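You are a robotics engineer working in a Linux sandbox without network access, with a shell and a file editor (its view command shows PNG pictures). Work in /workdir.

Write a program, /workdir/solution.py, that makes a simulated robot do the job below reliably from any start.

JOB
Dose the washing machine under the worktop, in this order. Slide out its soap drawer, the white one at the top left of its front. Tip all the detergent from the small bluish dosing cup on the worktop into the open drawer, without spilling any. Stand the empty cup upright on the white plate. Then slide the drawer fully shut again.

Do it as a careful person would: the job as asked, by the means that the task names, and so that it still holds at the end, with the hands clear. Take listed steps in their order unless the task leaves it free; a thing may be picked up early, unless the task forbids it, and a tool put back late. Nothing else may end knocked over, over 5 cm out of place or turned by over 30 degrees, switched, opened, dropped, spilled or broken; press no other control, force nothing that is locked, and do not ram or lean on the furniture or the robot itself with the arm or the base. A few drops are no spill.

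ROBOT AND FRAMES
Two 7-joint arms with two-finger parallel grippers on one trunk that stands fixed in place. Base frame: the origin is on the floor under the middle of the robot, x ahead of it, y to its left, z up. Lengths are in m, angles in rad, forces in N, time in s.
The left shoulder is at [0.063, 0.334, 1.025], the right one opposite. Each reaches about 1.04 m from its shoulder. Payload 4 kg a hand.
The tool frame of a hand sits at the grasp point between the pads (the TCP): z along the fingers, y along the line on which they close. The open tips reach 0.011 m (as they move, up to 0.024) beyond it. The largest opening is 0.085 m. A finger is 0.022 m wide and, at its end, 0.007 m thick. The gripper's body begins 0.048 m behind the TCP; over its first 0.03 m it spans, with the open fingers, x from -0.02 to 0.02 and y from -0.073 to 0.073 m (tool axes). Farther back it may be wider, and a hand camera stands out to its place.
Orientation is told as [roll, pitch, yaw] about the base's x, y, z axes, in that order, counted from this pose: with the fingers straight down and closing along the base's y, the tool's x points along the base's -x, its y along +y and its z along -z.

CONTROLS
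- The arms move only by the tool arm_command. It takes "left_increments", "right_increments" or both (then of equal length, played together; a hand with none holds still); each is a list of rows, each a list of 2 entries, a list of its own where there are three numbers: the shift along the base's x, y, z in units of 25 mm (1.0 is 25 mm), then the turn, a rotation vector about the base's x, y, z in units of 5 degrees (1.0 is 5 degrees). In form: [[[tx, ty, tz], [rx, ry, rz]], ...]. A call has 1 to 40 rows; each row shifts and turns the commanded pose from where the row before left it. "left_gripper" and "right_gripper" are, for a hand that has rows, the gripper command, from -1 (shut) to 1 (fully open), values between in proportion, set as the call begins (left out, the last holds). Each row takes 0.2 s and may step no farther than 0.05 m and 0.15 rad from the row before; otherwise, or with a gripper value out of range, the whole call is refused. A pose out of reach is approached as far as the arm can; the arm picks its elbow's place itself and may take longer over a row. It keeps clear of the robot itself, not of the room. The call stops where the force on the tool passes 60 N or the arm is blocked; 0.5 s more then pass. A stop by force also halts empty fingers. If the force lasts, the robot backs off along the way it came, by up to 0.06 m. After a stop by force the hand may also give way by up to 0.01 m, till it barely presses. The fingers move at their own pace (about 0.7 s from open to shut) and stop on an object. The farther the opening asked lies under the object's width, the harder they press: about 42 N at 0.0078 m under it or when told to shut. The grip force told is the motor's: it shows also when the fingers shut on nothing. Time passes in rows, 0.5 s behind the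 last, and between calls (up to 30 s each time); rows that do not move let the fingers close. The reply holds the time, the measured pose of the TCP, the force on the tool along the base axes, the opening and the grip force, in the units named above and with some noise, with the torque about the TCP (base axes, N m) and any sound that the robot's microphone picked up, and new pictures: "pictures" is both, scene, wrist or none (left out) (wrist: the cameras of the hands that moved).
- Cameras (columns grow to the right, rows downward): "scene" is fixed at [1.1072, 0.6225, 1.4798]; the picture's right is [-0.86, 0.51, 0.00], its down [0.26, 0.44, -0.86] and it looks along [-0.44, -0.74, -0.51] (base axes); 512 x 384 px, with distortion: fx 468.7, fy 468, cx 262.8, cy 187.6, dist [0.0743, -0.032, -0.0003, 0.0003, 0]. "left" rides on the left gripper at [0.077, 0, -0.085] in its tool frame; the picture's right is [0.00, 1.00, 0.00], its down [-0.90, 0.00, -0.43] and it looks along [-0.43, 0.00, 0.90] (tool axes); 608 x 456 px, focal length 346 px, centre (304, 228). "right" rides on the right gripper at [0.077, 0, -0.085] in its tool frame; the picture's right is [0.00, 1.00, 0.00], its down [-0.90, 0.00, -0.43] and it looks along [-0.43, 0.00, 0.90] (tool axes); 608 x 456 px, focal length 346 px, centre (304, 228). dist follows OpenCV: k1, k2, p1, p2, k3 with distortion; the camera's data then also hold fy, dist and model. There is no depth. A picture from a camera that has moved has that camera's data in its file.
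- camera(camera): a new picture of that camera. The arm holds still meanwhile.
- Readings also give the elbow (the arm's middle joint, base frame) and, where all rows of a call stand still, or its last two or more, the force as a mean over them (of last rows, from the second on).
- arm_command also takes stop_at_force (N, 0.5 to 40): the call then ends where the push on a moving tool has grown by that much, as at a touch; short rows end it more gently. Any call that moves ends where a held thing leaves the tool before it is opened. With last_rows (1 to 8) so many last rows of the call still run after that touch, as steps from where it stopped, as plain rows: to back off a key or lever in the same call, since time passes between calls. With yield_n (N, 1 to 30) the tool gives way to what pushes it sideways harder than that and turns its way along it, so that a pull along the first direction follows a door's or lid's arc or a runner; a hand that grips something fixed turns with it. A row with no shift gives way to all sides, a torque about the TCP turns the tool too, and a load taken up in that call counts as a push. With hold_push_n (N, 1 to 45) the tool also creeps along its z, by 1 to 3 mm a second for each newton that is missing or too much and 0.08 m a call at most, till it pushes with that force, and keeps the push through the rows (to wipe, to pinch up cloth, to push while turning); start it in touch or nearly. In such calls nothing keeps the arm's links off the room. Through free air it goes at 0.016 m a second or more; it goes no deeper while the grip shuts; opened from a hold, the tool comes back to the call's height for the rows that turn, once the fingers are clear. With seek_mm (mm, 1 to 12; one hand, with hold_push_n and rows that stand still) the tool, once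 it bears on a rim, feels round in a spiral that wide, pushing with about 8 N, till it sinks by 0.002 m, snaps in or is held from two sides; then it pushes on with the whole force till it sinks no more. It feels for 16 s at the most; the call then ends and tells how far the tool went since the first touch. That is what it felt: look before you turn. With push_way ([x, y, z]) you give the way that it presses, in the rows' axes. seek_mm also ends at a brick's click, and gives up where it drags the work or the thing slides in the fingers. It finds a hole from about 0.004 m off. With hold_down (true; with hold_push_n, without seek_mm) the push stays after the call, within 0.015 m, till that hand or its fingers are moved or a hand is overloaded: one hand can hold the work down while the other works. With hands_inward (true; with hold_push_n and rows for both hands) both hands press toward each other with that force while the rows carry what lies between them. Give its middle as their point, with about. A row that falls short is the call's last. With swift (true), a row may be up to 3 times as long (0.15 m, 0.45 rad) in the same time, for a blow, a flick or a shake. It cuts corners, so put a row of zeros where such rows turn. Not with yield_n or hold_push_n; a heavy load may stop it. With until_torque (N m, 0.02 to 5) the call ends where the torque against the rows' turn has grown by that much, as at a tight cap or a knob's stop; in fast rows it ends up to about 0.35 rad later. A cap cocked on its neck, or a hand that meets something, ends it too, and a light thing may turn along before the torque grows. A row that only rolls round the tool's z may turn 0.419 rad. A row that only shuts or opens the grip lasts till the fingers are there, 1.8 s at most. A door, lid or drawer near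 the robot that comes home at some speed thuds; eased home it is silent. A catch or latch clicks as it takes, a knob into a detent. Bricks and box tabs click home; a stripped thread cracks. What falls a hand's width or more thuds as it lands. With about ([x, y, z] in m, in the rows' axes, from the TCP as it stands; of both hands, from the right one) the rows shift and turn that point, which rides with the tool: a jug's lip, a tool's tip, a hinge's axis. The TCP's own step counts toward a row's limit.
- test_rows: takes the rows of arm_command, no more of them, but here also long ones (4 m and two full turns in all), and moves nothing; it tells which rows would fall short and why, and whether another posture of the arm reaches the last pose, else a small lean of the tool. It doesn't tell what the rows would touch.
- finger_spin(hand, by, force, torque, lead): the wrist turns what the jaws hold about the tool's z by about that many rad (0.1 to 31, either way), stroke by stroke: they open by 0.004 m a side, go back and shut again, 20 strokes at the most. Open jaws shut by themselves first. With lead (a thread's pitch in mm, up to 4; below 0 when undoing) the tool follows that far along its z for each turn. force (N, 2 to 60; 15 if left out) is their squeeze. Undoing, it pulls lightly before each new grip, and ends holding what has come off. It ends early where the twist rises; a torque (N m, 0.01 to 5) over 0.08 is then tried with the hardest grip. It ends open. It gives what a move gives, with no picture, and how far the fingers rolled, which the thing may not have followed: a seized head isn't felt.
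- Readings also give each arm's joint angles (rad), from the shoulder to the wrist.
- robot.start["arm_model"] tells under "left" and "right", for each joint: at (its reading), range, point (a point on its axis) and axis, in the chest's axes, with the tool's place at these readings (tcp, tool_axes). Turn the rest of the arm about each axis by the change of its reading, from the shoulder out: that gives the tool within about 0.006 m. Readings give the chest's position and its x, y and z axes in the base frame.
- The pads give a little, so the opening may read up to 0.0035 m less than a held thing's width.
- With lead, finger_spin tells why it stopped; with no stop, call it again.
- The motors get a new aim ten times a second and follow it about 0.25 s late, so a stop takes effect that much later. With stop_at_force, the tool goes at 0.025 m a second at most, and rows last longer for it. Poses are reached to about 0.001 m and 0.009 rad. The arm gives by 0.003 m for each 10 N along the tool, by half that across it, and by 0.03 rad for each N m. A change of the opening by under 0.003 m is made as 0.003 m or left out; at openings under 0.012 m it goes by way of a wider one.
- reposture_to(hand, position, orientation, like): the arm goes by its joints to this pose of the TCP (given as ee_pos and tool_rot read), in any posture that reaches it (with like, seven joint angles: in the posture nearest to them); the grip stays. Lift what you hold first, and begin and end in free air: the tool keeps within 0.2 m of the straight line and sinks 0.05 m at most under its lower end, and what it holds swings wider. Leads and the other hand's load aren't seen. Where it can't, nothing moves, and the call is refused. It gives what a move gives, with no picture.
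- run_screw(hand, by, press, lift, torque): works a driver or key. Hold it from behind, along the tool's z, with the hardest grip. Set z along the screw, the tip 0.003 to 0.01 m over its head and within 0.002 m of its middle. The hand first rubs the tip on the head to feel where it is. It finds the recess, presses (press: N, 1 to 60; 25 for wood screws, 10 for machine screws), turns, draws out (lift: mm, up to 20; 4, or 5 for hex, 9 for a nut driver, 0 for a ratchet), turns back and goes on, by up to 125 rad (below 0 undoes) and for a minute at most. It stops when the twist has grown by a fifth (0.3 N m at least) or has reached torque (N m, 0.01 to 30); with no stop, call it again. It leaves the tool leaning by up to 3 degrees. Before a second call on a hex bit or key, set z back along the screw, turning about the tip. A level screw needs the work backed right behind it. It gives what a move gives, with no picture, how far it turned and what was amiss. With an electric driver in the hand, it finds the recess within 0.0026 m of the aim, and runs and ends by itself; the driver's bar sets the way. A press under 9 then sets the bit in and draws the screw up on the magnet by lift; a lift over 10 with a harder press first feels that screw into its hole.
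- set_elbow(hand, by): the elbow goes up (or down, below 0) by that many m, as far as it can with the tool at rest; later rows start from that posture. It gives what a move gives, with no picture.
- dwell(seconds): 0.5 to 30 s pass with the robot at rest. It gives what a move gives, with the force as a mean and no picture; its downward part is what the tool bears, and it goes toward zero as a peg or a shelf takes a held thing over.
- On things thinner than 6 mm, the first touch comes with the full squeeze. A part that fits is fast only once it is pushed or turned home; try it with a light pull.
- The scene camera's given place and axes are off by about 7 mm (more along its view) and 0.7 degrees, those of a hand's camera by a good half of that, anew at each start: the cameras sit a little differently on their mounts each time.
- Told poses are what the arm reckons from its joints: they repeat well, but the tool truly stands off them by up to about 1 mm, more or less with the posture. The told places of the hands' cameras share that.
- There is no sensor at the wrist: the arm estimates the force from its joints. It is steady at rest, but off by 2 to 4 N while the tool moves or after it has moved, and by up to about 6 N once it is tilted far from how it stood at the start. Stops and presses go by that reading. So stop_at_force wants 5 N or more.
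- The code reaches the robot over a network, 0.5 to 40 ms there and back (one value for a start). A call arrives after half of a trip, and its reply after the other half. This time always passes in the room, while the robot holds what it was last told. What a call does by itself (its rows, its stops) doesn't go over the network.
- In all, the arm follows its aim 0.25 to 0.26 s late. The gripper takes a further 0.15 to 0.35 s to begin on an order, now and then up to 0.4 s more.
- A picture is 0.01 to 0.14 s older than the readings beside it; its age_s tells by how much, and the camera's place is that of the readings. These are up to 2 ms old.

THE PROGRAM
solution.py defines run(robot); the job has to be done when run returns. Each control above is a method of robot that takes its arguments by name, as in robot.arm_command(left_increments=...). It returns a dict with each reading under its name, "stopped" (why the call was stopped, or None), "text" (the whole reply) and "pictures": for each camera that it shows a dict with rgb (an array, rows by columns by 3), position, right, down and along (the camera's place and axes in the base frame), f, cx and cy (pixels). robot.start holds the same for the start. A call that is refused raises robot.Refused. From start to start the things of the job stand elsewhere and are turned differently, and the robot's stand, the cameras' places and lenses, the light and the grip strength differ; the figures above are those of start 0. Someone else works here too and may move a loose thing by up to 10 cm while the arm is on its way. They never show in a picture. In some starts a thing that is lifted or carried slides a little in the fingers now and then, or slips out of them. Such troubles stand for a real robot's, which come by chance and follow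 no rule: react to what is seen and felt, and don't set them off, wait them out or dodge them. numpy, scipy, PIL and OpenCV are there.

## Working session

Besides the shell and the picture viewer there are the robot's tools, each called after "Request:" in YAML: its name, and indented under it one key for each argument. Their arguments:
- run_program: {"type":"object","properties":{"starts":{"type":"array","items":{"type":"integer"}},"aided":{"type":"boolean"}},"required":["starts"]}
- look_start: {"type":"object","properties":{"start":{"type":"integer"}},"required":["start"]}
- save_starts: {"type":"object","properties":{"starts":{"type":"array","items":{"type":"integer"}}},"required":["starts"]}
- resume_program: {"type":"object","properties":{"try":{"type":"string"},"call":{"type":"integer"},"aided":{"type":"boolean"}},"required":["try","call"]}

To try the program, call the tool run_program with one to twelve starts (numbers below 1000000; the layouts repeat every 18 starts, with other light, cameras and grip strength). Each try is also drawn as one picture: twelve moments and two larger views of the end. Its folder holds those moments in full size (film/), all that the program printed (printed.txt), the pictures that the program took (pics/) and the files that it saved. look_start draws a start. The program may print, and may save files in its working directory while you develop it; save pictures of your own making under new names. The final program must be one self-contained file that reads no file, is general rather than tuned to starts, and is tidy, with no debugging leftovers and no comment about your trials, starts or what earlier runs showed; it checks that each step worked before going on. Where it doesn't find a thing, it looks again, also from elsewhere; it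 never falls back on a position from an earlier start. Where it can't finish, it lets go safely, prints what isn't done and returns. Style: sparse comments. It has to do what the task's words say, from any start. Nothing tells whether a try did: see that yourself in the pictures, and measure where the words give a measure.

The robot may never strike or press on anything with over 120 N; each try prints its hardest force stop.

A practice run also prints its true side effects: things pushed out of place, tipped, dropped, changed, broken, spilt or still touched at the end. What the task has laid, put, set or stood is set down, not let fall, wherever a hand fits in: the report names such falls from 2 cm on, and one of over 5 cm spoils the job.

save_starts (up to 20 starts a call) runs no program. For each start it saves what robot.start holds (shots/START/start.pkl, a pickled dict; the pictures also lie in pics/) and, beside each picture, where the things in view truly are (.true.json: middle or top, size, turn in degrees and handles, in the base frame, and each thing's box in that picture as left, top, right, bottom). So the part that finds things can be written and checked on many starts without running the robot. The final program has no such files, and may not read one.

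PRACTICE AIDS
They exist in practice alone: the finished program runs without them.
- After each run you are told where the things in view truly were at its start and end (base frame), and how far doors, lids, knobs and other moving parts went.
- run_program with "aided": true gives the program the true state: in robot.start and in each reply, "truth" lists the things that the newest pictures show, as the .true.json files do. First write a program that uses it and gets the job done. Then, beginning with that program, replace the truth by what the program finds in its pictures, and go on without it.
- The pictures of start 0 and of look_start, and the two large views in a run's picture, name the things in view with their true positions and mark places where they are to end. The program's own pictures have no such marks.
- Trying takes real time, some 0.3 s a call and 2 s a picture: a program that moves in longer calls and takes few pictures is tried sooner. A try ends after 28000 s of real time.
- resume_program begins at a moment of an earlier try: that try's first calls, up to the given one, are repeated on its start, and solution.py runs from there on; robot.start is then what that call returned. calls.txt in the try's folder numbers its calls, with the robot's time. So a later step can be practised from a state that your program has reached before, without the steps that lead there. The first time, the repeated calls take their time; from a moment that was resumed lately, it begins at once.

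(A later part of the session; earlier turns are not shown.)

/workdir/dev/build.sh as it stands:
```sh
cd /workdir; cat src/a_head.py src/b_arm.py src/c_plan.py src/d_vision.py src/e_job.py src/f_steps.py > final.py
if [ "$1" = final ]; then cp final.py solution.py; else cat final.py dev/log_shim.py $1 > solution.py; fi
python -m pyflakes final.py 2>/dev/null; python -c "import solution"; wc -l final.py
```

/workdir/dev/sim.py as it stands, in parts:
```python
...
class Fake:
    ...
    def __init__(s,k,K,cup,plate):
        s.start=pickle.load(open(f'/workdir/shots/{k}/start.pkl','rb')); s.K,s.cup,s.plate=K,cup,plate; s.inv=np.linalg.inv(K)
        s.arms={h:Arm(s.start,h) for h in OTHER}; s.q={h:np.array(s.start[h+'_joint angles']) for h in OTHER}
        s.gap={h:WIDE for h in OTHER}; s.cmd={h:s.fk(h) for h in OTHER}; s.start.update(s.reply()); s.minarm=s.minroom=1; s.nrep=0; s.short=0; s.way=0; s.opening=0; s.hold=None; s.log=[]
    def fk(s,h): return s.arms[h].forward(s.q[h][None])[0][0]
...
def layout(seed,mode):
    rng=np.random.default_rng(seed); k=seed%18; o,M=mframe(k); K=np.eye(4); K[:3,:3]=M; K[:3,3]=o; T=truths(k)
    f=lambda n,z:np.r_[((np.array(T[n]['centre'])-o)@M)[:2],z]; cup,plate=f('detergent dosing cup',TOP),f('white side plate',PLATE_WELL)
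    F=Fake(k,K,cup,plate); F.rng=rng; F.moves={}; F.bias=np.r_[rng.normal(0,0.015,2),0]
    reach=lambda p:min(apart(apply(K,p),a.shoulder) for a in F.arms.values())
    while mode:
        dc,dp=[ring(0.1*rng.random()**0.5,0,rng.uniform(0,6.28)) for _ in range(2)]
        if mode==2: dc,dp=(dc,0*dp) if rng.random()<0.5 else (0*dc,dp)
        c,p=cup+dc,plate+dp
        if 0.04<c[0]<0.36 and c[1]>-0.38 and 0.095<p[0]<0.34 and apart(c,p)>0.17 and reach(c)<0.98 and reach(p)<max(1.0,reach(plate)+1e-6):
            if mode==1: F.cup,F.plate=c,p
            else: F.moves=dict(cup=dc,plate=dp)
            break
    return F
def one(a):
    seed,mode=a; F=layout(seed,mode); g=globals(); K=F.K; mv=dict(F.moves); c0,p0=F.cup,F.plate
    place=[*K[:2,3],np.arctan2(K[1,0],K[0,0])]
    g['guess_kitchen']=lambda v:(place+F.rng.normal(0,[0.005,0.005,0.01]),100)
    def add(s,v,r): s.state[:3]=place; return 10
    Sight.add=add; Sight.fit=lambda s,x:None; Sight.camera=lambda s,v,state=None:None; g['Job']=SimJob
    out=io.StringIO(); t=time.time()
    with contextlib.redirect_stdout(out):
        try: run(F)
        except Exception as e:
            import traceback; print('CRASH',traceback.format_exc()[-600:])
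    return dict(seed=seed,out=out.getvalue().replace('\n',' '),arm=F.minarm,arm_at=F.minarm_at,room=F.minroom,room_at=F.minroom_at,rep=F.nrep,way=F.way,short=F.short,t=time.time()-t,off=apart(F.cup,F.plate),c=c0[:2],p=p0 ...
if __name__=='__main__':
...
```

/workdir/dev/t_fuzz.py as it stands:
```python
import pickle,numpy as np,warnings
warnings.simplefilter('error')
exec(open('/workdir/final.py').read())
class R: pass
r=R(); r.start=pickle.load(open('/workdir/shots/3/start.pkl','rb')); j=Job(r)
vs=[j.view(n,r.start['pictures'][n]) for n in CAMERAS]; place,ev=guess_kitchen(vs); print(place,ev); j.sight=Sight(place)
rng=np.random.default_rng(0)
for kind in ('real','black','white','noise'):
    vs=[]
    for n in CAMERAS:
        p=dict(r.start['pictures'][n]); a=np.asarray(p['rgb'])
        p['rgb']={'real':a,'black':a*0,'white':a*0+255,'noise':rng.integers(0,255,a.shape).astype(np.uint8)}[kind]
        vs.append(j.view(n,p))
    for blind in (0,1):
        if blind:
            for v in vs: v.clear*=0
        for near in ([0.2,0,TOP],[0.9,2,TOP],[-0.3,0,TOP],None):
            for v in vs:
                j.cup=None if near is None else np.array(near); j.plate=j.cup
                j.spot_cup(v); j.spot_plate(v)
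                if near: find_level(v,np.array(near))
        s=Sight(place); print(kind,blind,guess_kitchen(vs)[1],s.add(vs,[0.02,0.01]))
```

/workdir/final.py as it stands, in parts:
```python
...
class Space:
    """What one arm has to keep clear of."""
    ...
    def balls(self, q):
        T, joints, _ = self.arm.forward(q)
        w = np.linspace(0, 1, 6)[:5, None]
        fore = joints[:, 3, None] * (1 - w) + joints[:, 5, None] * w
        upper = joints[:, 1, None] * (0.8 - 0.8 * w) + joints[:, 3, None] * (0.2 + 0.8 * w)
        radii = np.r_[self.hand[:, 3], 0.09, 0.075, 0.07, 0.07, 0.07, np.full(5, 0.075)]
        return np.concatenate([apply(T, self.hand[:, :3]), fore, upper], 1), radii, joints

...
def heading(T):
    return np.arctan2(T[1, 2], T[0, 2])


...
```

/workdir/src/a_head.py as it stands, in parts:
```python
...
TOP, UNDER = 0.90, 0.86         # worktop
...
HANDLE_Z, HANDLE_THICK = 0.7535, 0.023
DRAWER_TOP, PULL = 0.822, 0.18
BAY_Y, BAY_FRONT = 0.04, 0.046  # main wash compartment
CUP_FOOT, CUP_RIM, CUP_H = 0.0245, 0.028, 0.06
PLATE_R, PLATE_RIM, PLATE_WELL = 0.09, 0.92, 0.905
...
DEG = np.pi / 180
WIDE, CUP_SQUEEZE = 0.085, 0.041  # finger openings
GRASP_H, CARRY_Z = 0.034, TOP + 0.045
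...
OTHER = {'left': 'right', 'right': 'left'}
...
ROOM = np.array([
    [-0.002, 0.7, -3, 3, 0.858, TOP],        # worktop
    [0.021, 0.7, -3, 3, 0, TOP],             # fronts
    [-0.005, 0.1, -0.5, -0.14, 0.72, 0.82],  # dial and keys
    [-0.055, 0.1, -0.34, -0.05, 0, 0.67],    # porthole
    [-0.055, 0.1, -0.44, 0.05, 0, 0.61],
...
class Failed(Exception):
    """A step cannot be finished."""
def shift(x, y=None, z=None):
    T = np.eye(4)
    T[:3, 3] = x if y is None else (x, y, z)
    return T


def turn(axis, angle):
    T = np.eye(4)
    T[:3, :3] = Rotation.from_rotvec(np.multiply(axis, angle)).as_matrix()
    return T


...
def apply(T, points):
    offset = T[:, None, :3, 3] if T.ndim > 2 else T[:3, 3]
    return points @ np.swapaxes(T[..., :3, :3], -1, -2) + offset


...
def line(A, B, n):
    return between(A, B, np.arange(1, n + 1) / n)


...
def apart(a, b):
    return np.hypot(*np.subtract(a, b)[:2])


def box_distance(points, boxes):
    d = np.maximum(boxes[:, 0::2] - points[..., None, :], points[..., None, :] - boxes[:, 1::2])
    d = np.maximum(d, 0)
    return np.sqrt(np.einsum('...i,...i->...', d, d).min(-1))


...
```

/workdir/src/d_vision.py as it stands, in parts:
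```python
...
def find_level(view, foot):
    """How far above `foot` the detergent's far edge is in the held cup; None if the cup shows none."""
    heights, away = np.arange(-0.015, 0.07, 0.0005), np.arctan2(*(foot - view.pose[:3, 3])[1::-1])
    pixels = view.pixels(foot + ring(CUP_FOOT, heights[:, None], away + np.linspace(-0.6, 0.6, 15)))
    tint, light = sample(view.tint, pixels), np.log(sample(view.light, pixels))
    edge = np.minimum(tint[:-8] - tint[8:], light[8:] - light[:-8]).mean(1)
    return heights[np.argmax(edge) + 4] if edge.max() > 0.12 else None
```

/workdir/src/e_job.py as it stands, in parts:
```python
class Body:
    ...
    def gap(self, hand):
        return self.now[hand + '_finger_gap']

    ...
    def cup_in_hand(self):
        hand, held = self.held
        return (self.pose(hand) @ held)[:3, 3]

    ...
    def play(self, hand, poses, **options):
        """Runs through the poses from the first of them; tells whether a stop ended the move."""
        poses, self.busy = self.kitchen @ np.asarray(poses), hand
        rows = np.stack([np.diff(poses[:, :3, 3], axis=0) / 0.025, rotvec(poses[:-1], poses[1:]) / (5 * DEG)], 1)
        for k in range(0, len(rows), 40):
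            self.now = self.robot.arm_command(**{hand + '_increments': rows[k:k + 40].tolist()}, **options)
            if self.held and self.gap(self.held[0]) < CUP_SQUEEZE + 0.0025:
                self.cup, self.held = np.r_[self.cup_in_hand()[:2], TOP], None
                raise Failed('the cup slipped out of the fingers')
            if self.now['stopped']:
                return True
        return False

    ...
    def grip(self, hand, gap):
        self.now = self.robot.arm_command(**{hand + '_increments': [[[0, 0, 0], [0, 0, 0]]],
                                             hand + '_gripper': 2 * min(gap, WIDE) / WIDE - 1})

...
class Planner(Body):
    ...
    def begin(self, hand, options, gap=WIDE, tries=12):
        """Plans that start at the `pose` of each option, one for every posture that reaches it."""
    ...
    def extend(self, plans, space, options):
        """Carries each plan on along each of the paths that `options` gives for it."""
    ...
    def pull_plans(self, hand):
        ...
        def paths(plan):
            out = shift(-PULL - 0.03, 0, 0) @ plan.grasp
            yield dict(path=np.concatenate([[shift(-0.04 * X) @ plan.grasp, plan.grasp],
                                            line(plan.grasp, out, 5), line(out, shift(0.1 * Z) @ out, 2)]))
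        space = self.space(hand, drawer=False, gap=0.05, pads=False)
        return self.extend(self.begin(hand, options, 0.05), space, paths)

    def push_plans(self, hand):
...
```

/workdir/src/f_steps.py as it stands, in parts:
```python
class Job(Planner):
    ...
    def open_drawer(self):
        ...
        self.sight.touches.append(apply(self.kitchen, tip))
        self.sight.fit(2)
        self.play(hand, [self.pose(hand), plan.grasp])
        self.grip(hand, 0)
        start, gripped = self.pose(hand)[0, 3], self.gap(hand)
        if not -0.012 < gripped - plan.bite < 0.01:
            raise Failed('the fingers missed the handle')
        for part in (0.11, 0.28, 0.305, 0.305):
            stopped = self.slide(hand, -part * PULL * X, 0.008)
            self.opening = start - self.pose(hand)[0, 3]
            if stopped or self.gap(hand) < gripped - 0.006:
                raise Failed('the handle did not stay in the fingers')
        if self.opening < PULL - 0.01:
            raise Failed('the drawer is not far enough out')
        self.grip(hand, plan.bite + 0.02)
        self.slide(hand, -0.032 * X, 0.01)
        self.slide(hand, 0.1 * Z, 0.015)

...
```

```bash
cd /workdir && sed -i 's/tint, light = sample(view.tint, pixels), np.log(sample(view.light, pixels))/tint, light = sample(view.tint, pixels), sample(np.log(view.light), pixels)/' src/d_vision.py && bash dev/build.sh && sed -i "s/simplefilter('error')/simplefilter('error',RuntimeWarning)/" dev/t_fuzz.py && python dev/t_fuzz.py
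```

```text
1303 final.py
[np.float64(0.5688715185707408), np.float64(0.11569440504630939), np.float64(0.01)] 138.6978645324707
real 0 138.6978645324707 19
real 1 0 0
black 0 0 0
black 1 0 0
white 0 0 0
white 1 0 0
noise 0 0 7
noise 1 0 0
```

```bash
cd /workdir && bash dev/build.sh && python -c "
import numpy as np
r=np.random.default_rng(5)
for _ in range(4): print([int(18*r.integers(20,55000)+k) for k in range(18)])"
```

```text
1303 final.py
[664200, 797023, 22772, 799923, 464350, 510341, 624066, 283201, 969740, 53739, 275410, 379757, 565626, 404599, 130064, 45177, 1366, 48617]
[147618, 989173, 189362, 645969, 742846, 232439, 279672, 430801, 260864, 964449, 176248, 888743, 789780, 835843, 114890, 388707, 621898, 488285]
[659322, 670033, 656408, 60519, 949522, 550193, 894516, 268999, 358136, 870903, 185320, 63911, 370398, 672511, 121352, 861441, 337894, 225323]
[539154, 886519, 875126, 863517, 303646, 18689, 770442, 700531, 763352, 1539, 37828, 498503, 332040, 432499, 922028, 201507, 522880, 321947]
```

Request:
run_program:
  starts: [664200,797023,22772,799923,464350,510341,624066,283201,969740]

```text
start 664200: the program ran to its end; ended at 166 s after 74 calls; force stops 0; side effects: none; picture: runs/017_start664200/film.png
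truly, at the start (base frame, m): washing machine soap drawer middle [0.687, -0.117, 0.77], slid to 0.0 (shut 0.0, open 0.2); detergent dosing cup middle [0.841, -0.177, 0.93], turned -151.0 degrees; white side plate middle [0.968, -0.006, 0.91], turned -37.0 degrees; washing machine program dial middle [0.497, -0.178, 0.776], turned to -0.0 degrees (shut 0.0, open 315.0); washing machine power button middle [0.395, -0.292, 0.76], slid to -0.0 (shut 0.0, open 0.002); washing machine start button middle [0.321, -0.366, 0.76], slid to -0.0 (shut 0.0, open 0.002)
truly, at the end (base frame, m): washing machine soap drawer middle [0.687, -0.117, 0.77], slid to -0.0 (shut 0.0, open 0.2); detergent dosing cup middle [0.969, -0.008, 0.935], turned -151.0 degrees; white side plate middle [0.968, -0.006, 0.91], turned -37.0 degrees; washing machine program dial middle [0.497, -0.178, 0.776], turned to -0.0 degrees (shut 0.0, open 315.0); washing machine door middle [0.497, -0.189, 0.442], turned to 0.0 degrees (shut 0.0, open 130.0)
truly, parts that move: washing machine soap drawer slides from 0 (shut) to 200 (open) mm: 0 at the start, 0 to 179.4 on the way, -0 at the end; washing machine program dial turns from 0 (shut) to 315 (open) degrees: -0 at the start, -0 to -0 on the way, -0 at the end; washing machine power button slides from 0 (shut) to 2 (open) mm: -0 at the start, -0 to -0 on the way, -0 at the end; washing machine start button slides from 0 (shut) to 2 (open) mm: -0 at the start, -0 to -0 on the way, -0 at the end; dishwasher start key slides from 0 (shut) to 3 (open) mm: -0 at the start, -0 to -0 on the way, -0 at the end; dishwasher programme key slides from 0 (shut) to 3 (open) mm: -0 at the start, -0 to -0 on the way, -0 at the end; washing machine door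 turns from 0 (shut) to 130 (open) degrees: 0 at the start, 0 to 0 on the way, 0 at the end; oven door turns from 0 (shut) to 88 (open) degrees: -0 at the start, -0 to -0 on the way, -0 at the end
Done.

start 797023: the program ran to its end; ended at 178 s after 79 calls; force stops 0; side effects: none; picture: runs/017_start797023/film.png
truly, at the start (base frame, m): washing machine soap drawer middle [0.723, -0.082, 0.77], slid to 0.0 (shut 0.0, open 0.2); detergent dosing cup middle [0.617, -0.215, 0.93], turned -67.0 degrees; white side plate middle [0.844, -0.276, 0.91], turned -4.0 degrees; washing machine power button middle [0.43, -0.257, 0.76], slid to -0.0 (shut 0.0, open 0.002); washing machine start button middle [0.356, -0.331, 0.76], slid to -0.0 (shut 0.0, open 0.002); washing machine program dial middle [0.532, -0.143, 0.776], turned to -0.0 degrees (shut 0.0, open 315.0); oven door middle [0.112, -0.593, 1.108], turned to -0.0 degrees (shut 0.0, open 88.0)
truly, at the end (base frame, m): washing machine soap drawer middle [0.723, -0.082, 0.77], slid to -0.0 (shut 0.0, open 0.2); detergent dosing cup middle [0.847, -0.283, 0.935], turned -67.0 degrees; white side plate middle [0.844, -0.276, 0.91], turned -4.0 degrees; washing machine program dial middle [0.532, -0.143, 0.776], turned to -0.0 degrees (shut 0.0, open 315.0); washing machine door middle [0.533, -0.154, 0.442], turned to 0.0 degrees (shut 0.0, open 130.0)
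truly, parts that move: washing machine soap drawer slides from 0 (shut) to 200 (open) mm: 0 at the start, 0 to 179.6 on the way, -0 at the end; washing machine power button slides from 0 (shut) to 2 (open) mm: -0 at the start, -0 to -0 on the way, -0 at the end; washing machine start button slides from 0 (shut) to 2 (open) mm: -0 at the start, -0 to -0 on the way, -0 at the end; washing machine program dial turns from 0 (shut) to 315 (open) degrees: -0 at the start, -0 to -0 on the way, -0 at the end; oven door turns from 0 (shut) to 88 (open) degrees: -0 at the start, -0 to -0 on the way, -0 at the end; dishwasher start key slides from 0 (shut) to 3 (open) mm: -0 at the start, -0 to -0 on the way, -0 at the end; dishwasher programme key slides from 0 (shut) to 3 (open) mm: -0 at the start, -0 to -0 on the way, -0 at the end; washing machine door turns from 0 (shut) to 130 (open) degrees: 0 at the start, 0 to 0 on the way, 0 at the end
Done.

start 22772: the program ran to its end; ended at 171 s after 72 calls; force stops 0; side effects: none; picture: runs/017_start22772/film.png
truly, at the start (base frame, m): washing machine soap drawer middle [0.669, 0.403, 0.77], slid to 0.0 (shut 0.0, open 0.2); detergent dosing cup middle [0.647, 0.174, 0.93], turned -156.0 degrees; white side plate middle [0.717, 0.764, 0.91], turned 133.0 degrees
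truly, at the end (base frame, m): washing machine soap drawer middle [0.669, 0.403, 0.77], slid to -0.0 (shut 0.0, open 0.2); detergent dosing cup middle [0.71, 0.758, 0.935], turned -97.0 degrees; white side plate middle [0.717, 0.764, 0.91], turned 133.0 degrees; washing machine door middle [0.585, 0.218, 0.442], turned to 0.0 degrees (shut 0.0, open 130.0)
truly, parts that move: washing machine soap drawer slides from 0 (shut) to 200 (open) mm: 0 at the start, 0 to 180 on the way, -0 at the end; washing machine program dial turns from 0 (shut) to 315 (open) degrees: -0 at the start, -0 to -0 on the way, -0 at the end; washing machine power button slides from 0 (shut) to 2 (open) mm: -0 at the start, -0 to -0 on the way, -0 at the end; washing machine start button slides from 0 (shut) to 2 (open) mm: -0 at the start, -0 to -0 on the way, -0 at the end; dishwasher start key slides from 0 (shut) to 3 (open) mm: -0 at the start, -0 to -0 on the way, -0 at the end; dishwasher programme key slides from 0 (shut) to 3 (open) mm: -0 at the start, -0 to -0 on the way, -0 at the end; washing machine door turns from 0 (shut) to 130 (open) degrees: 0 at the start, 0 to 0 on the way, 0 at the end; oven door turns from 0 (shut) to 88 (open) degrees: -0 at the start, -0 to -0 on the way, -0 at the end
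Done.

start 799923: the program ran to its end; ended at 158 s after 69 calls; force stops 0; side effects: none; picture: runs/017_start799923/film.png
truly, at the start (base frame, m): washing machine soap drawer middle [0.669, 0.103, 0.77], slid to 0.0 (shut 0.0, open 0.2); detergent dosing cup middle [0.619, -0.239, 0.93], turned -129.0 degrees; white side plate middle [0.83, 0.299, 0.91], turned -21.0 degrees; dishwasher start key middle [0.303, 0.296, 0.75], slid to -0.0 (shut 0.0, open 0.003); washing machine program dial middle [0.578, -0.075, 0.776], turned to -0.0 degrees (shut 0.0, open 315.0); dishwasher programme key middle [0.303, 0.365, 0.75], slid to -0.0 (shut 0.0, open 0.003)
truly, at the end (base frame, m): washing machine soap drawer middle [0.669, 0.103, 0.77], slid to -0.0 (shut 0.0, open 0.2); detergent dosing cup middle [0.827, 0.299, 0.935], turned -35.0 degrees; white side plate middle [0.83, 0.299, 0.91], turned -21.0 degrees; washing machine program dial middle [0.578, -0.075, 0.776], turned to -0.0 degrees (shut 0.0, open 315.0); dishwasher start key middle [0.303, 0.296, 0.75], slid to -0.0 (shut 0.0, open 0.003); dishwasher programme key middle [0.303, 0.365, 0.75], slid to -0.0 (shut 0.0, open 0.003); washing machine power button middle [0.586, -0.228, 0.76], slid to -0.0 (shut 0.0, open 0.002); washing machine door middle [0.585, -0.082, 0.442], turned to 0.0 degrees (shut 0.0, open 130.0)
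truly, parts that move: washing machine soap drawer slides from 0 (shut) to 200 (open) mm: 0 at the start, 0 to 178.9 on the way, -0 at the end; dishwasher start key slides from 0 (shut) to 3 (open) mm: -0 at the start, -0 to -0 on the way, -0 at the end; washing machine program dial turns from 0 (shut) to 315 (open) degrees: -0 at the start, -0 to -0 on the way, -0 at the end; dishwasher programme key slides from 0 (shut) to 3 (open) mm: -0 at the start, -0 to -0 on the way, -0 at the end; washing machine power button slides from 0 (shut) to 2 (open) mm: -0 at the start, -0 to -0 on the way, -0 at the end; washing machine start button slides from 0 (shut) to 2 (open) mm: -0 at the start, -0 to -0 on the way, -0 at the end; washing machine door turns from 0 (shut) to 130 (open) degrees: 0 at the start, 0 to 0 on the way, 0 at the end; dishwasher upper rack slides from 0 (shut) to 380 (open) mm: 0 at the start, 0 to 0 on the way, 0 at the end
Done.

start 464350: the program ran to its end; ended at 157 s after 67 calls; force stops 0; side effects: none; picture: runs/017_start464350/film.png
truly, at the start (base frame, m): washing machine soap drawer middle [0.758, -0.188, 0.77], slid to 0.0 (shut 0.0, open 0.2); detergent dosing cup middle [0.729, -0.464, 0.93], turned 18.0 degrees; white side plate middle [0.918, -0.089, 0.91], turned 28.0 degrees
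truly, at the end (base frame, m): washing machine soap drawer middle [0.758, -0.188, 0.77], slid to -0.0 (shut 0.0, open 0.2); detergent dosing cup middle [0.912, -0.089, 0.935], turned 82.0 degrees; white side plate middle [0.918, -0.089, 0.91], turned 28.0 degrees; washing machine program dial middle [0.568, -0.249, 0.776], turned to -0.0 degrees (shut 0.0, open 315.0); dishwasher start key middle [0.635, 0.207, 0.75], slid to -0.0 (shut 0.0, open 0.003); dishwasher programme key middle [0.685, 0.257, 0.75], slid to -0.0 (shut 0.0, open 0.003); washing machine door middle [0.568, -0.26, 0.442], turned to 0.0 degrees (shut 0.0, open 130.0)
truly, parts that move: washing machine soap drawer slides from 0 (shut) to 200 (open) mm: 0 at the start, 0 to 181.2 on the way, -0 at the end; washing machine program dial turns from 0 (shut) to 315 (open) degrees: -0 at the start, -0 to -0 on the way, -0 at the end; dishwasher start key slides from 0 (shut) to 3 (open) mm: -0 at the start, -0 to -0 on the way, -0 at the end; washing machine power button slides from 0 (shut) to 2 (open) mm: -0 at the start, -0 to -0 on the way, -0 at the end; dishwasher programme key slides from 0 (shut) to 3 (open) mm: -0 at the start, -0 to -0 on the way, -0 at the end; washing machine start button slides from 0 (shut) to 2 (open) mm: -0 at the start, -0 to -0 on the way, -0 at the end; washing machine door turns from 0 (shut) to 130 (open) degrees: 0 at the start, 0 to 0 on the way, 0 at the end
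Done.

start 510341: the program ran to its end; ended at 156 s after 70 calls; force stops 0; side effects: none; picture: runs/017_start510341/film.png
truly, at the start (base frame, m): washing machine soap drawer middle [0.966, -0.091, 0.77], slid to 0.0 (shut 0.0, open 0.2); detergent dosing cup middle [0.875, -0.062, 0.93], turned 159.0 degrees; white side plate middle [0.701, 0.354, 0.91], turned -118.0 degrees
truly, at the end (base frame, m): washing machine soap drawer middle [0.966, -0.091, 0.77], slid to -0.0 (shut 0.0, open 0.2); detergent dosing cup middle [0.699, 0.35, 0.935], turned 158.0 degrees; white side plate middle [0.701, 0.354, 0.91], turned -118.0 degrees; washing machine program dial middle [1.027, -0.281, 0.776], turned to -0.0 degrees (shut 0.0, open 315.0); dishwasher start key middle [0.571, -0.214, 0.75], slid to -0.0 (shut 0.0, open 0.003); dishwasher programme key middle [0.521, -0.164, 0.75], slid to -0.0 (shut 0.0, open 0.003); kitchen tap lever middle [0.268, 0.848, 0.964], turned to 0.0 degrees (shut 0.0, open 46.0); washing machine door middle [1.038, -0.281, 0.442], turned to 0.0 degrees (shut 0.0, open 130.0); dish soap pump middle [0.384, 0.981, 1.058], slid to -0.0 (shut 0.0, open 0.015)
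truly, parts that move: washing machine soap drawer slides from 0 (shut) to 200 (open) mm: 0 at the start, 0 to 179.8 on the way, -0 at the end; dishwasher programme key slides from 0 (shut) to 3 (open) mm: -0 at the start, -0 to -0 on the way, -0 at the end; dishwasher start key slides from 0 (shut) to 3 (open) mm: -0 at the start, -0 to -0 on the way, -0 at the end; washing machine program dial turns from 0 (shut) to 315 (open) degrees: -0 at the start, -0 to -0 on the way, -0 at the end; washing machine power button slides from 0 (shut) to 2 (open) mm: -0 at the start, -0 to -0 on the way, -0 at the end; washing machine door turns from 0 (shut) to 130 (open) degrees: 0 at the start, 0 to 0 on the way, 0 at the end; kitchen tap lever turns from 0 (shut) to 46 (open) degrees: 0 at the start, 0 to 0 on the way, 0 at the end; dish soap pump slides from 0 (shut) to 15 (open) mm: -0 at the start, -0 to -0 on the way, -0 at the end
Done.

start 624066: the program ran to its end; ended at 165 s after 72 calls; force stops 0; side effects: none; picture: runs/017_start624066/film.png
truly, at the start (base frame, m): washing machine soap drawer middle [0.453, -0.619, 0.77], slid to 0.0 (shut 0.0, open 0.2); detergent dosing cup middle [0.25, -0.855, 0.93], turned -173.0 degrees; white side plate middle [0.703, -0.721, 0.91], turned -141.0 degrees
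truly, at the end (base frame, m): washing machine soap drawer middle [0.453, -0.619, 0.77], slid to -0.0 (shut 0.0, open 0.2); detergent dosing cup middle [0.704, -0.718, 0.935], turned -127.0 degrees; white side plate middle [0.703, -0.721, 0.91], turned -141.0 degrees; washing machine program dial middle [0.275, -0.528, 0.776], turned to -0.0 degrees (shut 0.0, open 315.0); dishwasher start key middle [0.645, -0.253, 0.75], slid to -0.0 (shut 0.0, open 0.003); dishwasher programme key middle [0.715, -0.253, 0.75], slid to -0.0 (shut 0.0, open 0.003); washing machine door middle [0.268, -0.535, 0.442], turned to 0.0 degrees (shut 0.0, open 130.0)
truly, parts that move: washing machine soap drawer slides from 0 (shut) to 200 (open) mm: 0 at the start, 0 to 179.4 on the way, -0 at the end; washing machine program dial turns from 0 (shut) to 315 (open) degrees: -0 at the start, -0 to -0 on the way, -0 at the end; dishwasher start key slides from 0 (shut) to 3 (open) mm: -0 at the start, -0 to -0 on the way, -0 at the end; dishwasher programme key slides from 0 (shut) to 3 (open) mm: -0 at the start, -0 to -0 on the way, -0 at the end; washing machine power button slides from 0 (shut) to 2 (open) mm: -0 at the start, -0 to -0 on the way, -0 at the end; washing machine door turns from 0 (shut) to 130 (open) degrees: 0 at the start, 0 to 0 on the way, 0 at the end; washing machine start button slides from 0 (shut) to 2 (open) mm: -0 at the start, -0 to -0 on the way, -0 at the end; dishwasher upper rack slides from 0 (shut) to 380 (open) mm: 0 at the start, 0 to 0 on the way, 0 at the end
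Done.

start 283201: the program ran to its end; ended at 179 s after 78 calls; force stops 0; side effects: none; picture: runs/017_start283201/film.png
truly, at the start (base frame, m): washing machine soap drawer middle [0.723, -0.082, 0.77], slid to 0.0 (shut 0.0, open 0.2); detergent dosing cup middle [0.624, -0.322, 0.93], turned 97.0 degrees; white side plate middle [0.899, -0.049, 0.91], turned -60.0 degrees; washing machine power button middle [0.43, -0.257, 0.76], slid to -0.0 (shut 0.0, open 0.002); washing machine start button middle [0.356, -0.331, 0.76], slid to -0.0 (shut 0.0, open 0.002); washing machine program dial middle [0.532, -0.143, 0.776], turned to -0.0 degrees (shut 0.0, open 315.0)
truly, at the end (base frame, m): washing machine soap drawer middle [0.723, -0.082, 0.77], slid to -0.0 (shut 0.0, open 0.2); detergent dosing cup middle [0.897, -0.058, 0.935], turned 112.0 degrees; white side plate middle [0.899, -0.049, 0.91], turned -60.0 degrees; washing machine program dial middle [0.532, -0.143, 0.776], turned to -0.0 degrees (shut 0.0, open 315.0); dishwasher start key middle [0.6, 0.313, 0.75], slid to -0.0 (shut 0.0, open 0.003); washing machine door middle [0.533, -0.154, 0.442], turned to 0.0 degrees (shut 0.0, open 130.0)
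truly, parts that move: washing machine soap drawer slides from 0 (shut) to 200 (open) mm: 0 at the start, 0 to 179.1 on the way, -0 at the end; washing machine power button slides from 0 (shut) to 2 (open) mm: -0 at the start, -0 to -0 on the way, -0 at the end; washing machine start button slides from 0 (shut) to 2 (open) mm: -0 at the start, -0 to -0 on the way, -0 at the end; washing machine program dial turns from 0 (shut) to 315 (open) degrees: -0 at the start, -0 to -0 on the way, -0 at the end; dishwasher start key slides from 0 (shut) to 3 (open) mm: -0 at the start, -0 to -0 on the way, -0 at the end; dishwasher programme key slides from 0 (shut) to 3 (open) mm: -0 at the start, -0 to -0 on the way, -0 at the end; washing machine door turns from 0 (shut) to 130 (open) degrees: 0 at the start, 0 to 0 on the way, 0 at the end; oven door turns from 0 (shut) to 88 (open) degrees: -0 at the start, -0 to -0 on the way, -0 at the end
Done.

start 969740: the program ran to its end; ended at 169 s after 74 calls; force stops 0; side effects: none; picture: runs/017_start969740/film.png
truly, at the start (base frame, m): washing machine soap drawer middle [0.793, -0.082, 0.77], slid to 0.0 (shut 0.0, open 0.2); detergent dosing cup middle [0.577, -0.208, 0.93], turned 91.0 degrees; white side plate middle [0.983, -0.005, 0.91], turned -87.0 degrees; washing machine power button middle [0.501, -0.257, 0.76], slid to -0.0 (shut 0.0, open 0.002); washing machine start button middle [0.427, -0.331, 0.76], slid to -0.0 (shut 0.0, open 0.002); washing machine program dial middle [0.603, -0.143, 0.776], turned to -0.0 degrees (shut 0.0, open 315.0)
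truly, at the end (base frame, m): washing machine soap drawer middle [0.793, -0.082, 0.77], slid to -0.0 (shut 0.0, open 0.2); detergent dosing cup middle [0.982, 0.005, 0.935], turned 105.0 degrees; white side plate middle [0.983, -0.005, 0.91], turned -87.0 degrees; washing machine program dial middle [0.603, -0.143, 0.776], turned to -0.0 degrees (shut 0.0, open 315.0); washing machine door middle [0.603, -0.154, 0.442], turned to 0.0 degrees (shut 0.0, open 130.0)
truly, parts that move: washing machine soap drawer slides from 0 (shut) to 200 (open) mm: 0 at the start, 0 to 180.1 on the way, -0 at the end; washing machine power button slides from 0 (shut) to 2 (open) mm: -0 at the start, -0 to -0 on the way, -0 at the end; washing machine start button slides from 0 (shut) to 2 (open) mm: -0 at the start, -0 to -0 on the way, -0 at the end; washing machine program dial turns from 0 (shut) to 315 (open) degrees: -0 at the start, -0 to -0 on the way, -0 at the end; dishwasher start key slides from 0 (shut) to 3 (open) mm: -0 at the start, -0 to -0 on the way, -0 at the end; washing machine door turns from 0 (shut) to 130 (open) degrees: 0 at the start, 0 to 0 on the way, 0 at the end
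Done.
```

```bash
cd /workdir && python dev/digest.py 017; grep -l leant runs/017*/log.txt
```

```text
22772 L2 K [ 0.7 -0.1 -0.2] ev 196 mk 16 33 13 tf [ 1.2 -0.1 -0.1] | glass .83 .83 .75 | lvl 345 345 34 - | plate .69 .72 .71 | chk .78 .63 | gap (0.0531, 0.0531) ref 0 click 1  rep 18
283201 L7 K [ 1.2 -0.7 -0.1] ev 111 mk 16 16 15 tf [-0.1 0.3 0. ] | glass .83 .83 .76 | lvl 29 3 29 - | plate .60 .70 .72 | chk .77 .63 | gap (0.0496, 0.0496) ref 1 click 1  rep 23
464350 L4 K [-0.3 -1.5  0.4] ev 136 mk 16 23 4 tf [-1.3 0.2 0.1] | glass .83 .83 .74 | lvl 275 28 27 - | plate .69 .71 .72 | chk .79 .64 | gap (0.0491, 0.0517) ref 0 click 1  rep 12
510341 L5 K [-0.3 -1.2  0. ] ev 53 mk 9 18 5 tf [-0.1 -0.1 -0. ] | glass .83 .82 .79 | lvl 36 36 355 - | plate .65 .70 .71 .73 | chk .78 .60 | gap (0.0496, 0.0496) ref 0 click 1  rep 12
624066 L6 K [-0.5  1.3 -0.1] ev 136 mk 9 19 11 tf [-0.7 4.1 -0. ] | glass .83 .83 .73 | lvl 36 355 36 - | plate .66 .69 .65 | chk .76 .62 | gap (0.0532, 0.0532) ref 0 click 1  rep 17
664200 L0 K [-1.   0.6  0.3] ev 115 mk 16 17 15 tf [-0. 0.1 0. ] | glass .83 .83 .80 | lvl 28 28 275 - | plate .71 .68 .70 .71 | chk .78 .71 | gap (0.0517, 0.0537) ref 0 click 1  rep 18
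797023 L1 K [ 0.8 -1.4  0.1] ev 90 mk 16 17 14 tf [-0.5 1.1 0.1] | glass .83 .83 .76 | lvl 285 28 28 - | plate .57 .68 .72 | chk .77 .72 | gap (0.0495, 0.0495) ref 1 click 1  rep 24
799923 L3 K [-0.1 -2.3  0.1] ev 163 mk 16 34 7 tf [-0.4 -0.6 0. ] | glass .83 .82 .76 | lvl 285 285 275 - | plate .71 .70 .71 .73 | chk .80 .66 | gap (0.0512, 0.0532) ref 0 click 1  rep 12
969740 L8 K [-0.9  2.6  0. ] ev 142 mk 15 22 8 tf [ 0.2 -0. -0. ] | glass .83 .80 .75 | lvl 28 27 27 - | plate .67 .72 .72 | chk .78 .61 | gap (0.0538, 0.0538) ref 0 click 1  rep 20
```

View /workdir/runs/017_start797023/film.png

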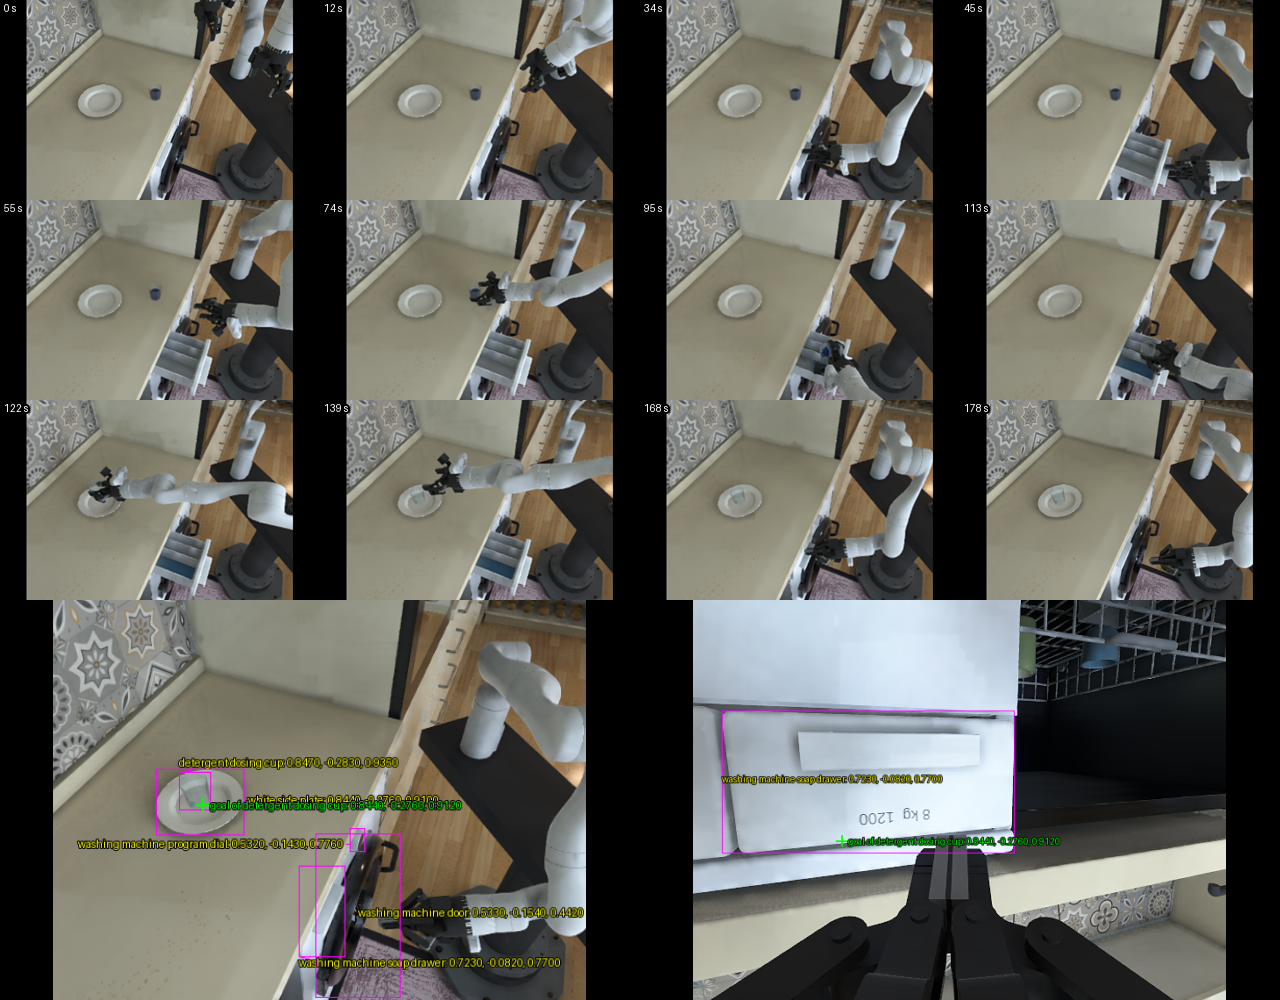

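```bash
cd /workdir && cat runs/*/log.txt runs/*/printed.txt 2>/dev/null | grep -o "stopped in.*" | sed -E 's/[0-9]+//g' | cut -c1-90 | sort | uniq -c | sort -rn | head -20; cat runs/*/calls.txt | grep -i -E "left the|leaves|slip|lost" | head; head -50 runs/017_start797023/calls.txt | cut -c1-150 | tail -12
```

```text
     97 stopped in row  (right hand): the force on the tool change
     50 stopped in row  (right hand): the force on the tool changed
     33 stopped in row  (right hand): the force on the tool changed by as much as was asked; the c
     29 stopped in row  (left hand): the force on the tool changed
     18 stopped in row  (left hand): the force on the tool changed 
     12 stopped in row  (left hand): the force on the tool changed by as much as was asked; the co
      4 stopped in row  (right hand): the arm was blocked (upper ar
      2 stopped in row  (right hand): the arm was blocked (forearm 
      1 stopped in row  (right hand): the arm was blocked (upper a
39 73.8 s camera
40 75.2 s arm_command
41 75.2 s camera
42 77.2 s arm_command
43 77.2 s camera
44 82.9 s arm_command
45 82.9 s camera
46 86.1 s arm_command
47 94.6 s arm_command
48 100.1 s arm_command
49 105.6 s dwell
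50 113.0 s arm_command
```

```bash
cd /workdir && python - <<'E'
def sub(f,a,b):
    s=open(f).read(); assert s.count(a)==1,(f,a,s.count(a)); open(f,'w').write(s.replace(a,b))
sub('src/e_job.py','''            if self.held and self.gap(self.held[0]) < CUP_SQUEEZE + 0.0025:
                self.cup, self.held = np.r_[self.cup_in_hand()[:2], TOP], None
                raise Failed('the cup slipped out of the fingers')
            if self.now['stopped']:
                return True
''','''            stopped = self.now['stopped']
            if self.held and stopped and not options:
                self.grip(hand, CUP_SQUEEZE)
            if self.held and self.gap(hand) < CUP_SQUEEZE + 0.0025:
                self.cup, self.held = np.r_[self.cup_in_hand()[:2], TOP], None
                raise Failed('the cup slipped out of the fingers')
            if stopped:
                return True
''')
E
bash dev/build.sh; cat > dev/t_st.py <<'E'
import sys; sys.argv=['x']
exec(open('/workdir/dev/sim.py').read().split("if __name__")[0])
for k in range(18):
    F=layout(k,0); print(k,F.inv[:2,3],round(np.degrees(np.arctan2(F.inv[1,0],F.inv[0,0]))),'cup',F.cup[:2],'plate',F.plate[:2],[round(min(apart(apply(F.K,p),a.shoulder) for a in F.arms.values()),2) for p in (np.zeros(3),F.cup,F.plate)])
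E
python dev/t_st.py
```

```text
1306 final.py
0 [-0.46 -0.41] 45 cup [0.26 0.06] plate [0.22 0.27] [0.63, 0.8, 0.96]
1 [-0.46 -0.46] 45 cup [ 0.12 -0.17] plate [ 0.33 -0.06] [0.68, 0.57, 0.79]
2 [-0.56 -0.41] 0 cup [ 0.08 -0.23] plate [0.15 0.36] [0.51, 0.61, 0.79]
3 [-0.56 -0.11] 0 cup [ 0.06 -0.35] plate [0.27 0.19] [0.55, 0.57, 0.77]
4 [-0.56 -0.41] 45 cup [ 0.28 -0.22] plate [0.15 0.18] [0.66, 0.68, 0.89]
5 [-0.51  0.74] -45 cup [0.06 0.08] plate [0.23 0.5 ] [0.85, 0.86, 0.64]
6 [-0.51 -0.46] 90 cup [ 0.34 -0.21] plate [0.21 0.25] [0.44, 0.56, 0.75]
7 [-0.46 -0.46] 45 cup [ 0.21 -0.24] plate [0.21 0.14] [0.68, 0.56, 0.88]
8 [-0.51 -0.51] 45 cup [ 0.04 -0.25] plate [0.19 0.18] [0.74, 0.53, 0.98]
9 [-0.51 -0.16] 45 cup [ 0.29 -0.04] plate [0.23 0.44] [0.42, 0.61, 0.92]
10 [-0.51 -0.41] 45 cup [0.09 0.02] plate [0.21 0.3 ] [0.64, 0.7, 1.0]
11 [-0.51 -0.46] 45 cup [ 0.09 -0.2 ] plate [0.28 0.04] [0.69, 0.56, 0.86]
12 [-0.56 -0.41] 0 cup [ 0.17 -0.13] plate [0.12 0.38] [0.51, 0.68, 0.78]
13 [-0.46  0.69] -45 cup [0.21 0.04] plate [0.2  0.32] [0.78, 0.93, 0.69]
14 [-0.51 -0.46] 45 cup [ 0.21 -0.09] plate [0.2  0.12] [0.69, 0.72, 0.88]
15 [-0.56 -0.41] 0 cup [ 0.25 -0.1 ] plate [0.17 0.16] [0.51, 0.75, 0.71]
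16 [-0.51 -0.46] 90 cup [ 0.08 -0.3 ] plate [ 0.1  -0.06] [0.44, 0.28, 0.44]
17 [-0.46  0.69] -45 cup [0.15 0.16] plate [0.22 0.46] [0.78, 0.8, 0.58]
```

```bash
cd /workdir && python - <<'E'
s=open('dev/sim.py').read()
s=s.replace('''    while mode:
''','''    while mode==3:
        yaw=rng.choice([0,45,-45,90,-90]); y={0:rng.uniform(-0.5,0.0),45:rng.uniform(-0.6,-0.1),-45:rng.uniform(0.55,0.85),90:rng.uniform(-0.65,-0.3),-90:rng.uniform(0.6,0.9)}[yaw]
        F.inv=shift(rng.choice([-0.46,-0.51,-0.56]),y,0)@turn(Z,yaw*DEG); F.K=K=np.linalg.inv(F.inv)
        F.cup=np.array([rng.uniform(0.04,0.34),rng.uniform(-0.35,0.2),TOP]); F.plate=np.array([rng.uniform(0.1,0.33),rng.uniform(-0.1,0.5),PLATE_WELL])
        ok=all((box_distance(apply(F.inv,A),ROOM)-ra).min()>-0.03 for h in OTHER for A,ra,_ in [Space(F.arms[h],K,ROOM,[],WIDE).balls(F.q[h][None])])
        if ok and reach(np.zeros(3))<0.86 and reach(F.cup)<0.95 and reach(F.plate)<1.0 and apart(F.cup,F.plate)>0.2: F.moves={}; F.tag=(F.inv[:2,3],yaw); return F
    while mode:
''').replace("mv={k:v[:2] for k,v in mv.items() if v.any()}","mv={k:v[:2] for k,v in mv.items() if v.any()} or getattr(F,'tag','')")
open('dev/sim.py','w').write(s)
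E
(time python dev/sim.py 3 0 80) 2>&1 | cut -c1-420
```

```text
multiprocessing.pool.RemoteTraceback: 
"""
Traceback (most recent call last):
  File "/workdir/dev/sim.py", line 111, in one
    return dict(seed=seed,out=out.getvalue().replace('\n',' '),arm=F.minarm,arm_at=F.minarm_at,room=F.minroom,room_at=F.minroom_at,rep=F.nrep,way=F.way,short=F.short,t=time.time()-t,off=apart(F.cup,F.plate),c=c0[:2],p=p0[:2],mv={k:v[:2] for k,v in mv.items() if v.any()} or getattr(F,'tag',''),log=F.log)
                                                                                                                      ^^^^^^^^^^^^
AttributeError: 'Fake' object has no attribute 'minroom_at'. Did you mean: 'minarm_at'?
"""

The above exception was the direct cause of the following exception:

Traceback (most recent call last):
  File "/workdir/dev/sim.py", line 114, in <module>
    mode,a,b=map(int,sys.argv[1:4]); R=Pool(2).map(one,[(s,mode) for s in range(a,b)],1)
                                       ~~~~~~~~~~~^^^^^^^^^^^^^^^^^^^^^^^^^^^^^^^^^^^^^^
AttributeError: 'Fake' object has no attribute 'minroom_at'

real	5m25.748s
user	10m33.081s
sys	0m6.588s
```

```bash
cd /workdir && sed -i "s/s.minarm=s.minroom=1;/s.minarm=s.minroom=1; s.minarm_at=s.minroom_at='';/" dev/sim.py && (time python dev/sim.py 3 0 80) 2>&1 | cut -c1-420
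```

```text
1 L1 [ 0.2  -0.33] [0.27 0.22] (array([-0.46, -0.03]), 0) arm 0.071 swing/look_at/survey room 1.000  way 2 short 0 TA found no way to the drawer. TA found no way to the drawer. TA found no way to the drawer. Stopped: found no way to the drawer. Not done: open the drawer, pour the detergent, stand the cup on the plate, shut the drawer. 
12 L12 [0.31 0.12] [0.1  0.22] (array([-0.46, -0.41]), 0) arm 0.314 swing/look_at/survey room 1.000  way 2 short 0 TA found no way to the drawer. TA found no way to the drawer. TA found no way to the drawer. Stopped: found no way to the drawer. Not done: open the drawer, pour the detergent, stand the cup on the plate, shut the drawer. 
14 L14 [ 0.33 -0.19] [0.21 0.43] (array([-0.51, -0.13]), 0) arm 0.125 pour/dose room -0.003 pour/dose way 21 short 0 TA cannot reach the middle of the plate. OK
17 L17 [ 0.04 -0.25] [0.14 0.18] (array([-0.46, -0.  ]), 0) arm 0.068 swing/look_at/survey room 1.000  way 3 short 0 TA found no way to the drawer. TA found no way to the drawer. TA found no way to the drawer. Stopped: found no way to the drawer. Not done: open the drawer, pour the detergent, stand the cup on the plate, shut the drawer. 
22 L4 [ 0.19 -0.1 ] [0.14 0.49] (array([-0.46, -0.35]), 0) arm 0.087 swing/look_at/survey room 1.000  way 2 short 0 TA found no way to the drawer. TA found no way to the drawer. TA found no way to the drawer. Stopped: found no way to the drawer. Not done: open the drawer, pour the detergent, stand the cup on the plate, shut the drawer. 
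49 L13 [ 0.19 -0.29] [0.31 0.28] (array([-0.51, -0.19]), 0) arm 0.056 swing/shut_drawer room 0.010 touch/shut_drawer way 25 short 0 TA cannot reach the middle of the plate. OK
50 L14 [ 0.04 -0.02] [0.2  0.12] (array([-0.46, -0.44]), 0) arm 0.145 swing/look_at/survey room 1.000  way 5 short 0 TA found no way to the drawer. TA found no way to the drawer. TA found no way to the drawer. Stopped: found no way to the drawer. Not done: open the drawer, pour the detergent, stand the cup on the plate, shut the drawer. 
60 L6 [ 0.05 -0.08] [0.33 0.12] (array([-0.46,  0.75]), -45) arm 0.068 swing/look_at/survey room 0.016 grip/let_go/put_aside/stand_cup way 26 short 0 TA cannot reach the middle of the plate. OK
62 L8 [ 0.32 -0.15] [0.28 0.18] (array([-0.56, -0.23]), 0) arm 0.076 open_drawer room 0.025 touch/shut_drawer way 24 short 0 TA cannot reach the middle of the plate. OK
66 L12 [ 0.18 -0.21] [0.16 0.28] (array([-0.46, -0.13]), 0) arm 0.117 swing/look_at/survey room 1.000  way 3 short 0 TA found no way to the drawer. TA found no way to the drawer. TA found no way to the drawer. Stopped: found no way to the drawer. Not done: open the drawer, pour the detergent, stand the cup on the plate, shut the drawer. 
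76 L4 [0.3  0.16] [0.27 0.43] (array([-0.46, -0.36]), 0) arm 0.093 swing/look_at/survey room 1.000  way 2 short 0 TA found no way to the drawer. TA found no way to the drawer. TA found no way to the drawer. Stopped: found no way to the drawer. Not done: open the drawer, pour the detergent, stand the cup on the plate, shut the drawer. 
78 L6 [ 0.16 -0.13] [0.3  0.08] (array([-0.46, -0.44]), 0) arm 0.149 swing/look_at/survey room 1.000  way 6 short 0 TA found no way to the drawer. TA found no way to the drawer. TA found no way to the drawer. Stopped: found no way to the drawer. Not done: open the drawer, pour the detergent, stand the cup on the plate, shut the drawer. 
done 72 / 80 clean 68 way 13.9 rep 14.2 time 7.8 max 15.4877450466156

real	5m11.152s
user	10m5.389s
sys	0m5.802s
```

```bash
cd /workdir && cp -r src old/src_v3 && python - <<'E'
def sub(f,a,b):
    s=open(f).read(); assert s.count(a)==1,(f,a,s.count(a)); open(f,'w').write(s.replace(a,b))
sub('src/a_head.py',"DRAWER_TOP, PULL = 0.822, 0.18\n","DRAWER_TOP = 0.822\n")
sub('src/a_head.py',"WIDE, CUP_SQUEEZE","PULLS = 0.18, 0.155, 0.13         # shorter only where the arm has no room\nWIDE, CUP_SQUEEZE")
sub('src/e_job.py','''            out = shift(-PULL - 0.03, 0, 0) @ plan.grasp
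            yield dict(path=np.concatenate([[shift(-0.04 * X) @ plan.grasp, plan.grasp],
                                            line(plan.grasp, out, 5), line(out, shift(0.1 * Z) @ out, 2)]))
        space = self.space(hand, drawer=False, gap=0.05, pads=False)
        return self.extend(self.begin(hand, options, 0.05), space, paths)
''','''            out = shift(-pull - 0.03, 0, 0) @ plan.grasp
            path = [shift(-0.04 * X) @ plan.grasp, plan.grasp, *line(plan.grasp, out, 5),
                    *line(out, shift(0.1 * Z) @ out, 2)]
            yield dict(path=path, pull=pull, cost=400 * (PULLS[0] - pull))
        starts, space = self.begin(hand, options, 0.05), self.space(hand, drawer=False, gap=0.05, pads=False)
        for pull in PULLS:
            plans = self.extend(starts, space, paths)
            if plans:
                break
        return plans
''')
sub('src/f_steps.py',"-part * PULL * X","-part * plan.pull * X")
sub('src/f_steps.py',"self.opening < PULL - 0.01","self.opening < plan.pull - 0.01")
E
bash dev/build.sh; cat > dev/t_some.py <<'E'
import sys; mode=int(sys.argv[1]); seeds=list(map(int,sys.argv[2:])); sys.argv=['x']
exec(open('/workdir/dev/sim.py').read().split("if __name__")[0])
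_e=Job.enter
def enter(s,plans,what):
    p=_e(s,plans,what)
    if what=='the drawer': print('pull',p.pull,round(p.cost,1),round(np.degrees(heading(p.grasp))),round(p.bite,3))
    return p
Job.enter=enter
from multiprocessing import Pool
for r in Pool(2).map(one,[(s,mode) for s in seeds],1): print(r['seed'],r['mv'],round(r['arm'],3),round(r['room'],3),r['out'][:200],round(r['t']))
E
python dev/t_some.py 3 1 12 17 22 50 66 76 78
```

```text
1312 final.py
1 (array([-0.46, -0.03]), 0) 0.066 0.007 pull 0.13 21.6 42 0.033 Done.  4
12 (array([-0.46, -0.41]), 0) 0.329 0.007 pull 0.155 13.8 -54 0.036 Done.  3
17 (array([-0.46, -0.  ]), 0) 0.059 0.011 pull 0.13 22.3 -42 0.033 Done.  4
22 (array([-0.46, -0.35]), 0) 0.079 0.021 pull 0.13 22.0 42 0.033 Trying again: cannot bring the cup over the drawer. Trying again: cannot bring the cup over the drawer. Trying again: cannot bring the cup over the drawer. Stopped: cannot brin 11
50 (array([-0.46, -0.44]), 0) 0.145 0.004 pull 0.155 13.1 -54 0.036 Done.  3
66 (array([-0.46, -0.13]), 0) 0.072 -0.006 pull 0.155 12.5 54 0.036 Done.  4
76 (array([-0.46, -0.36]), 0) 0.097 0.01 pull 0.13 22.3 54 0.036 Trying again: cannot bring the cup over the drawer. Trying again: cannot bring the cup over the drawer. Trying again: cannot bring the cup over the drawer. Stopped: cannot brin 16
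78 (array([-0.46, -0.44]), 0) 0.149 0.004 pull 0.155 13.1 -54 0.036 Done.  4
```

```bash
cd /workdir && printf '\nPULLS = (0.13,)\n' > /tmp/short.py && bash dev/build.sh /tmp/short.py
```

```text
1312 final.py
```

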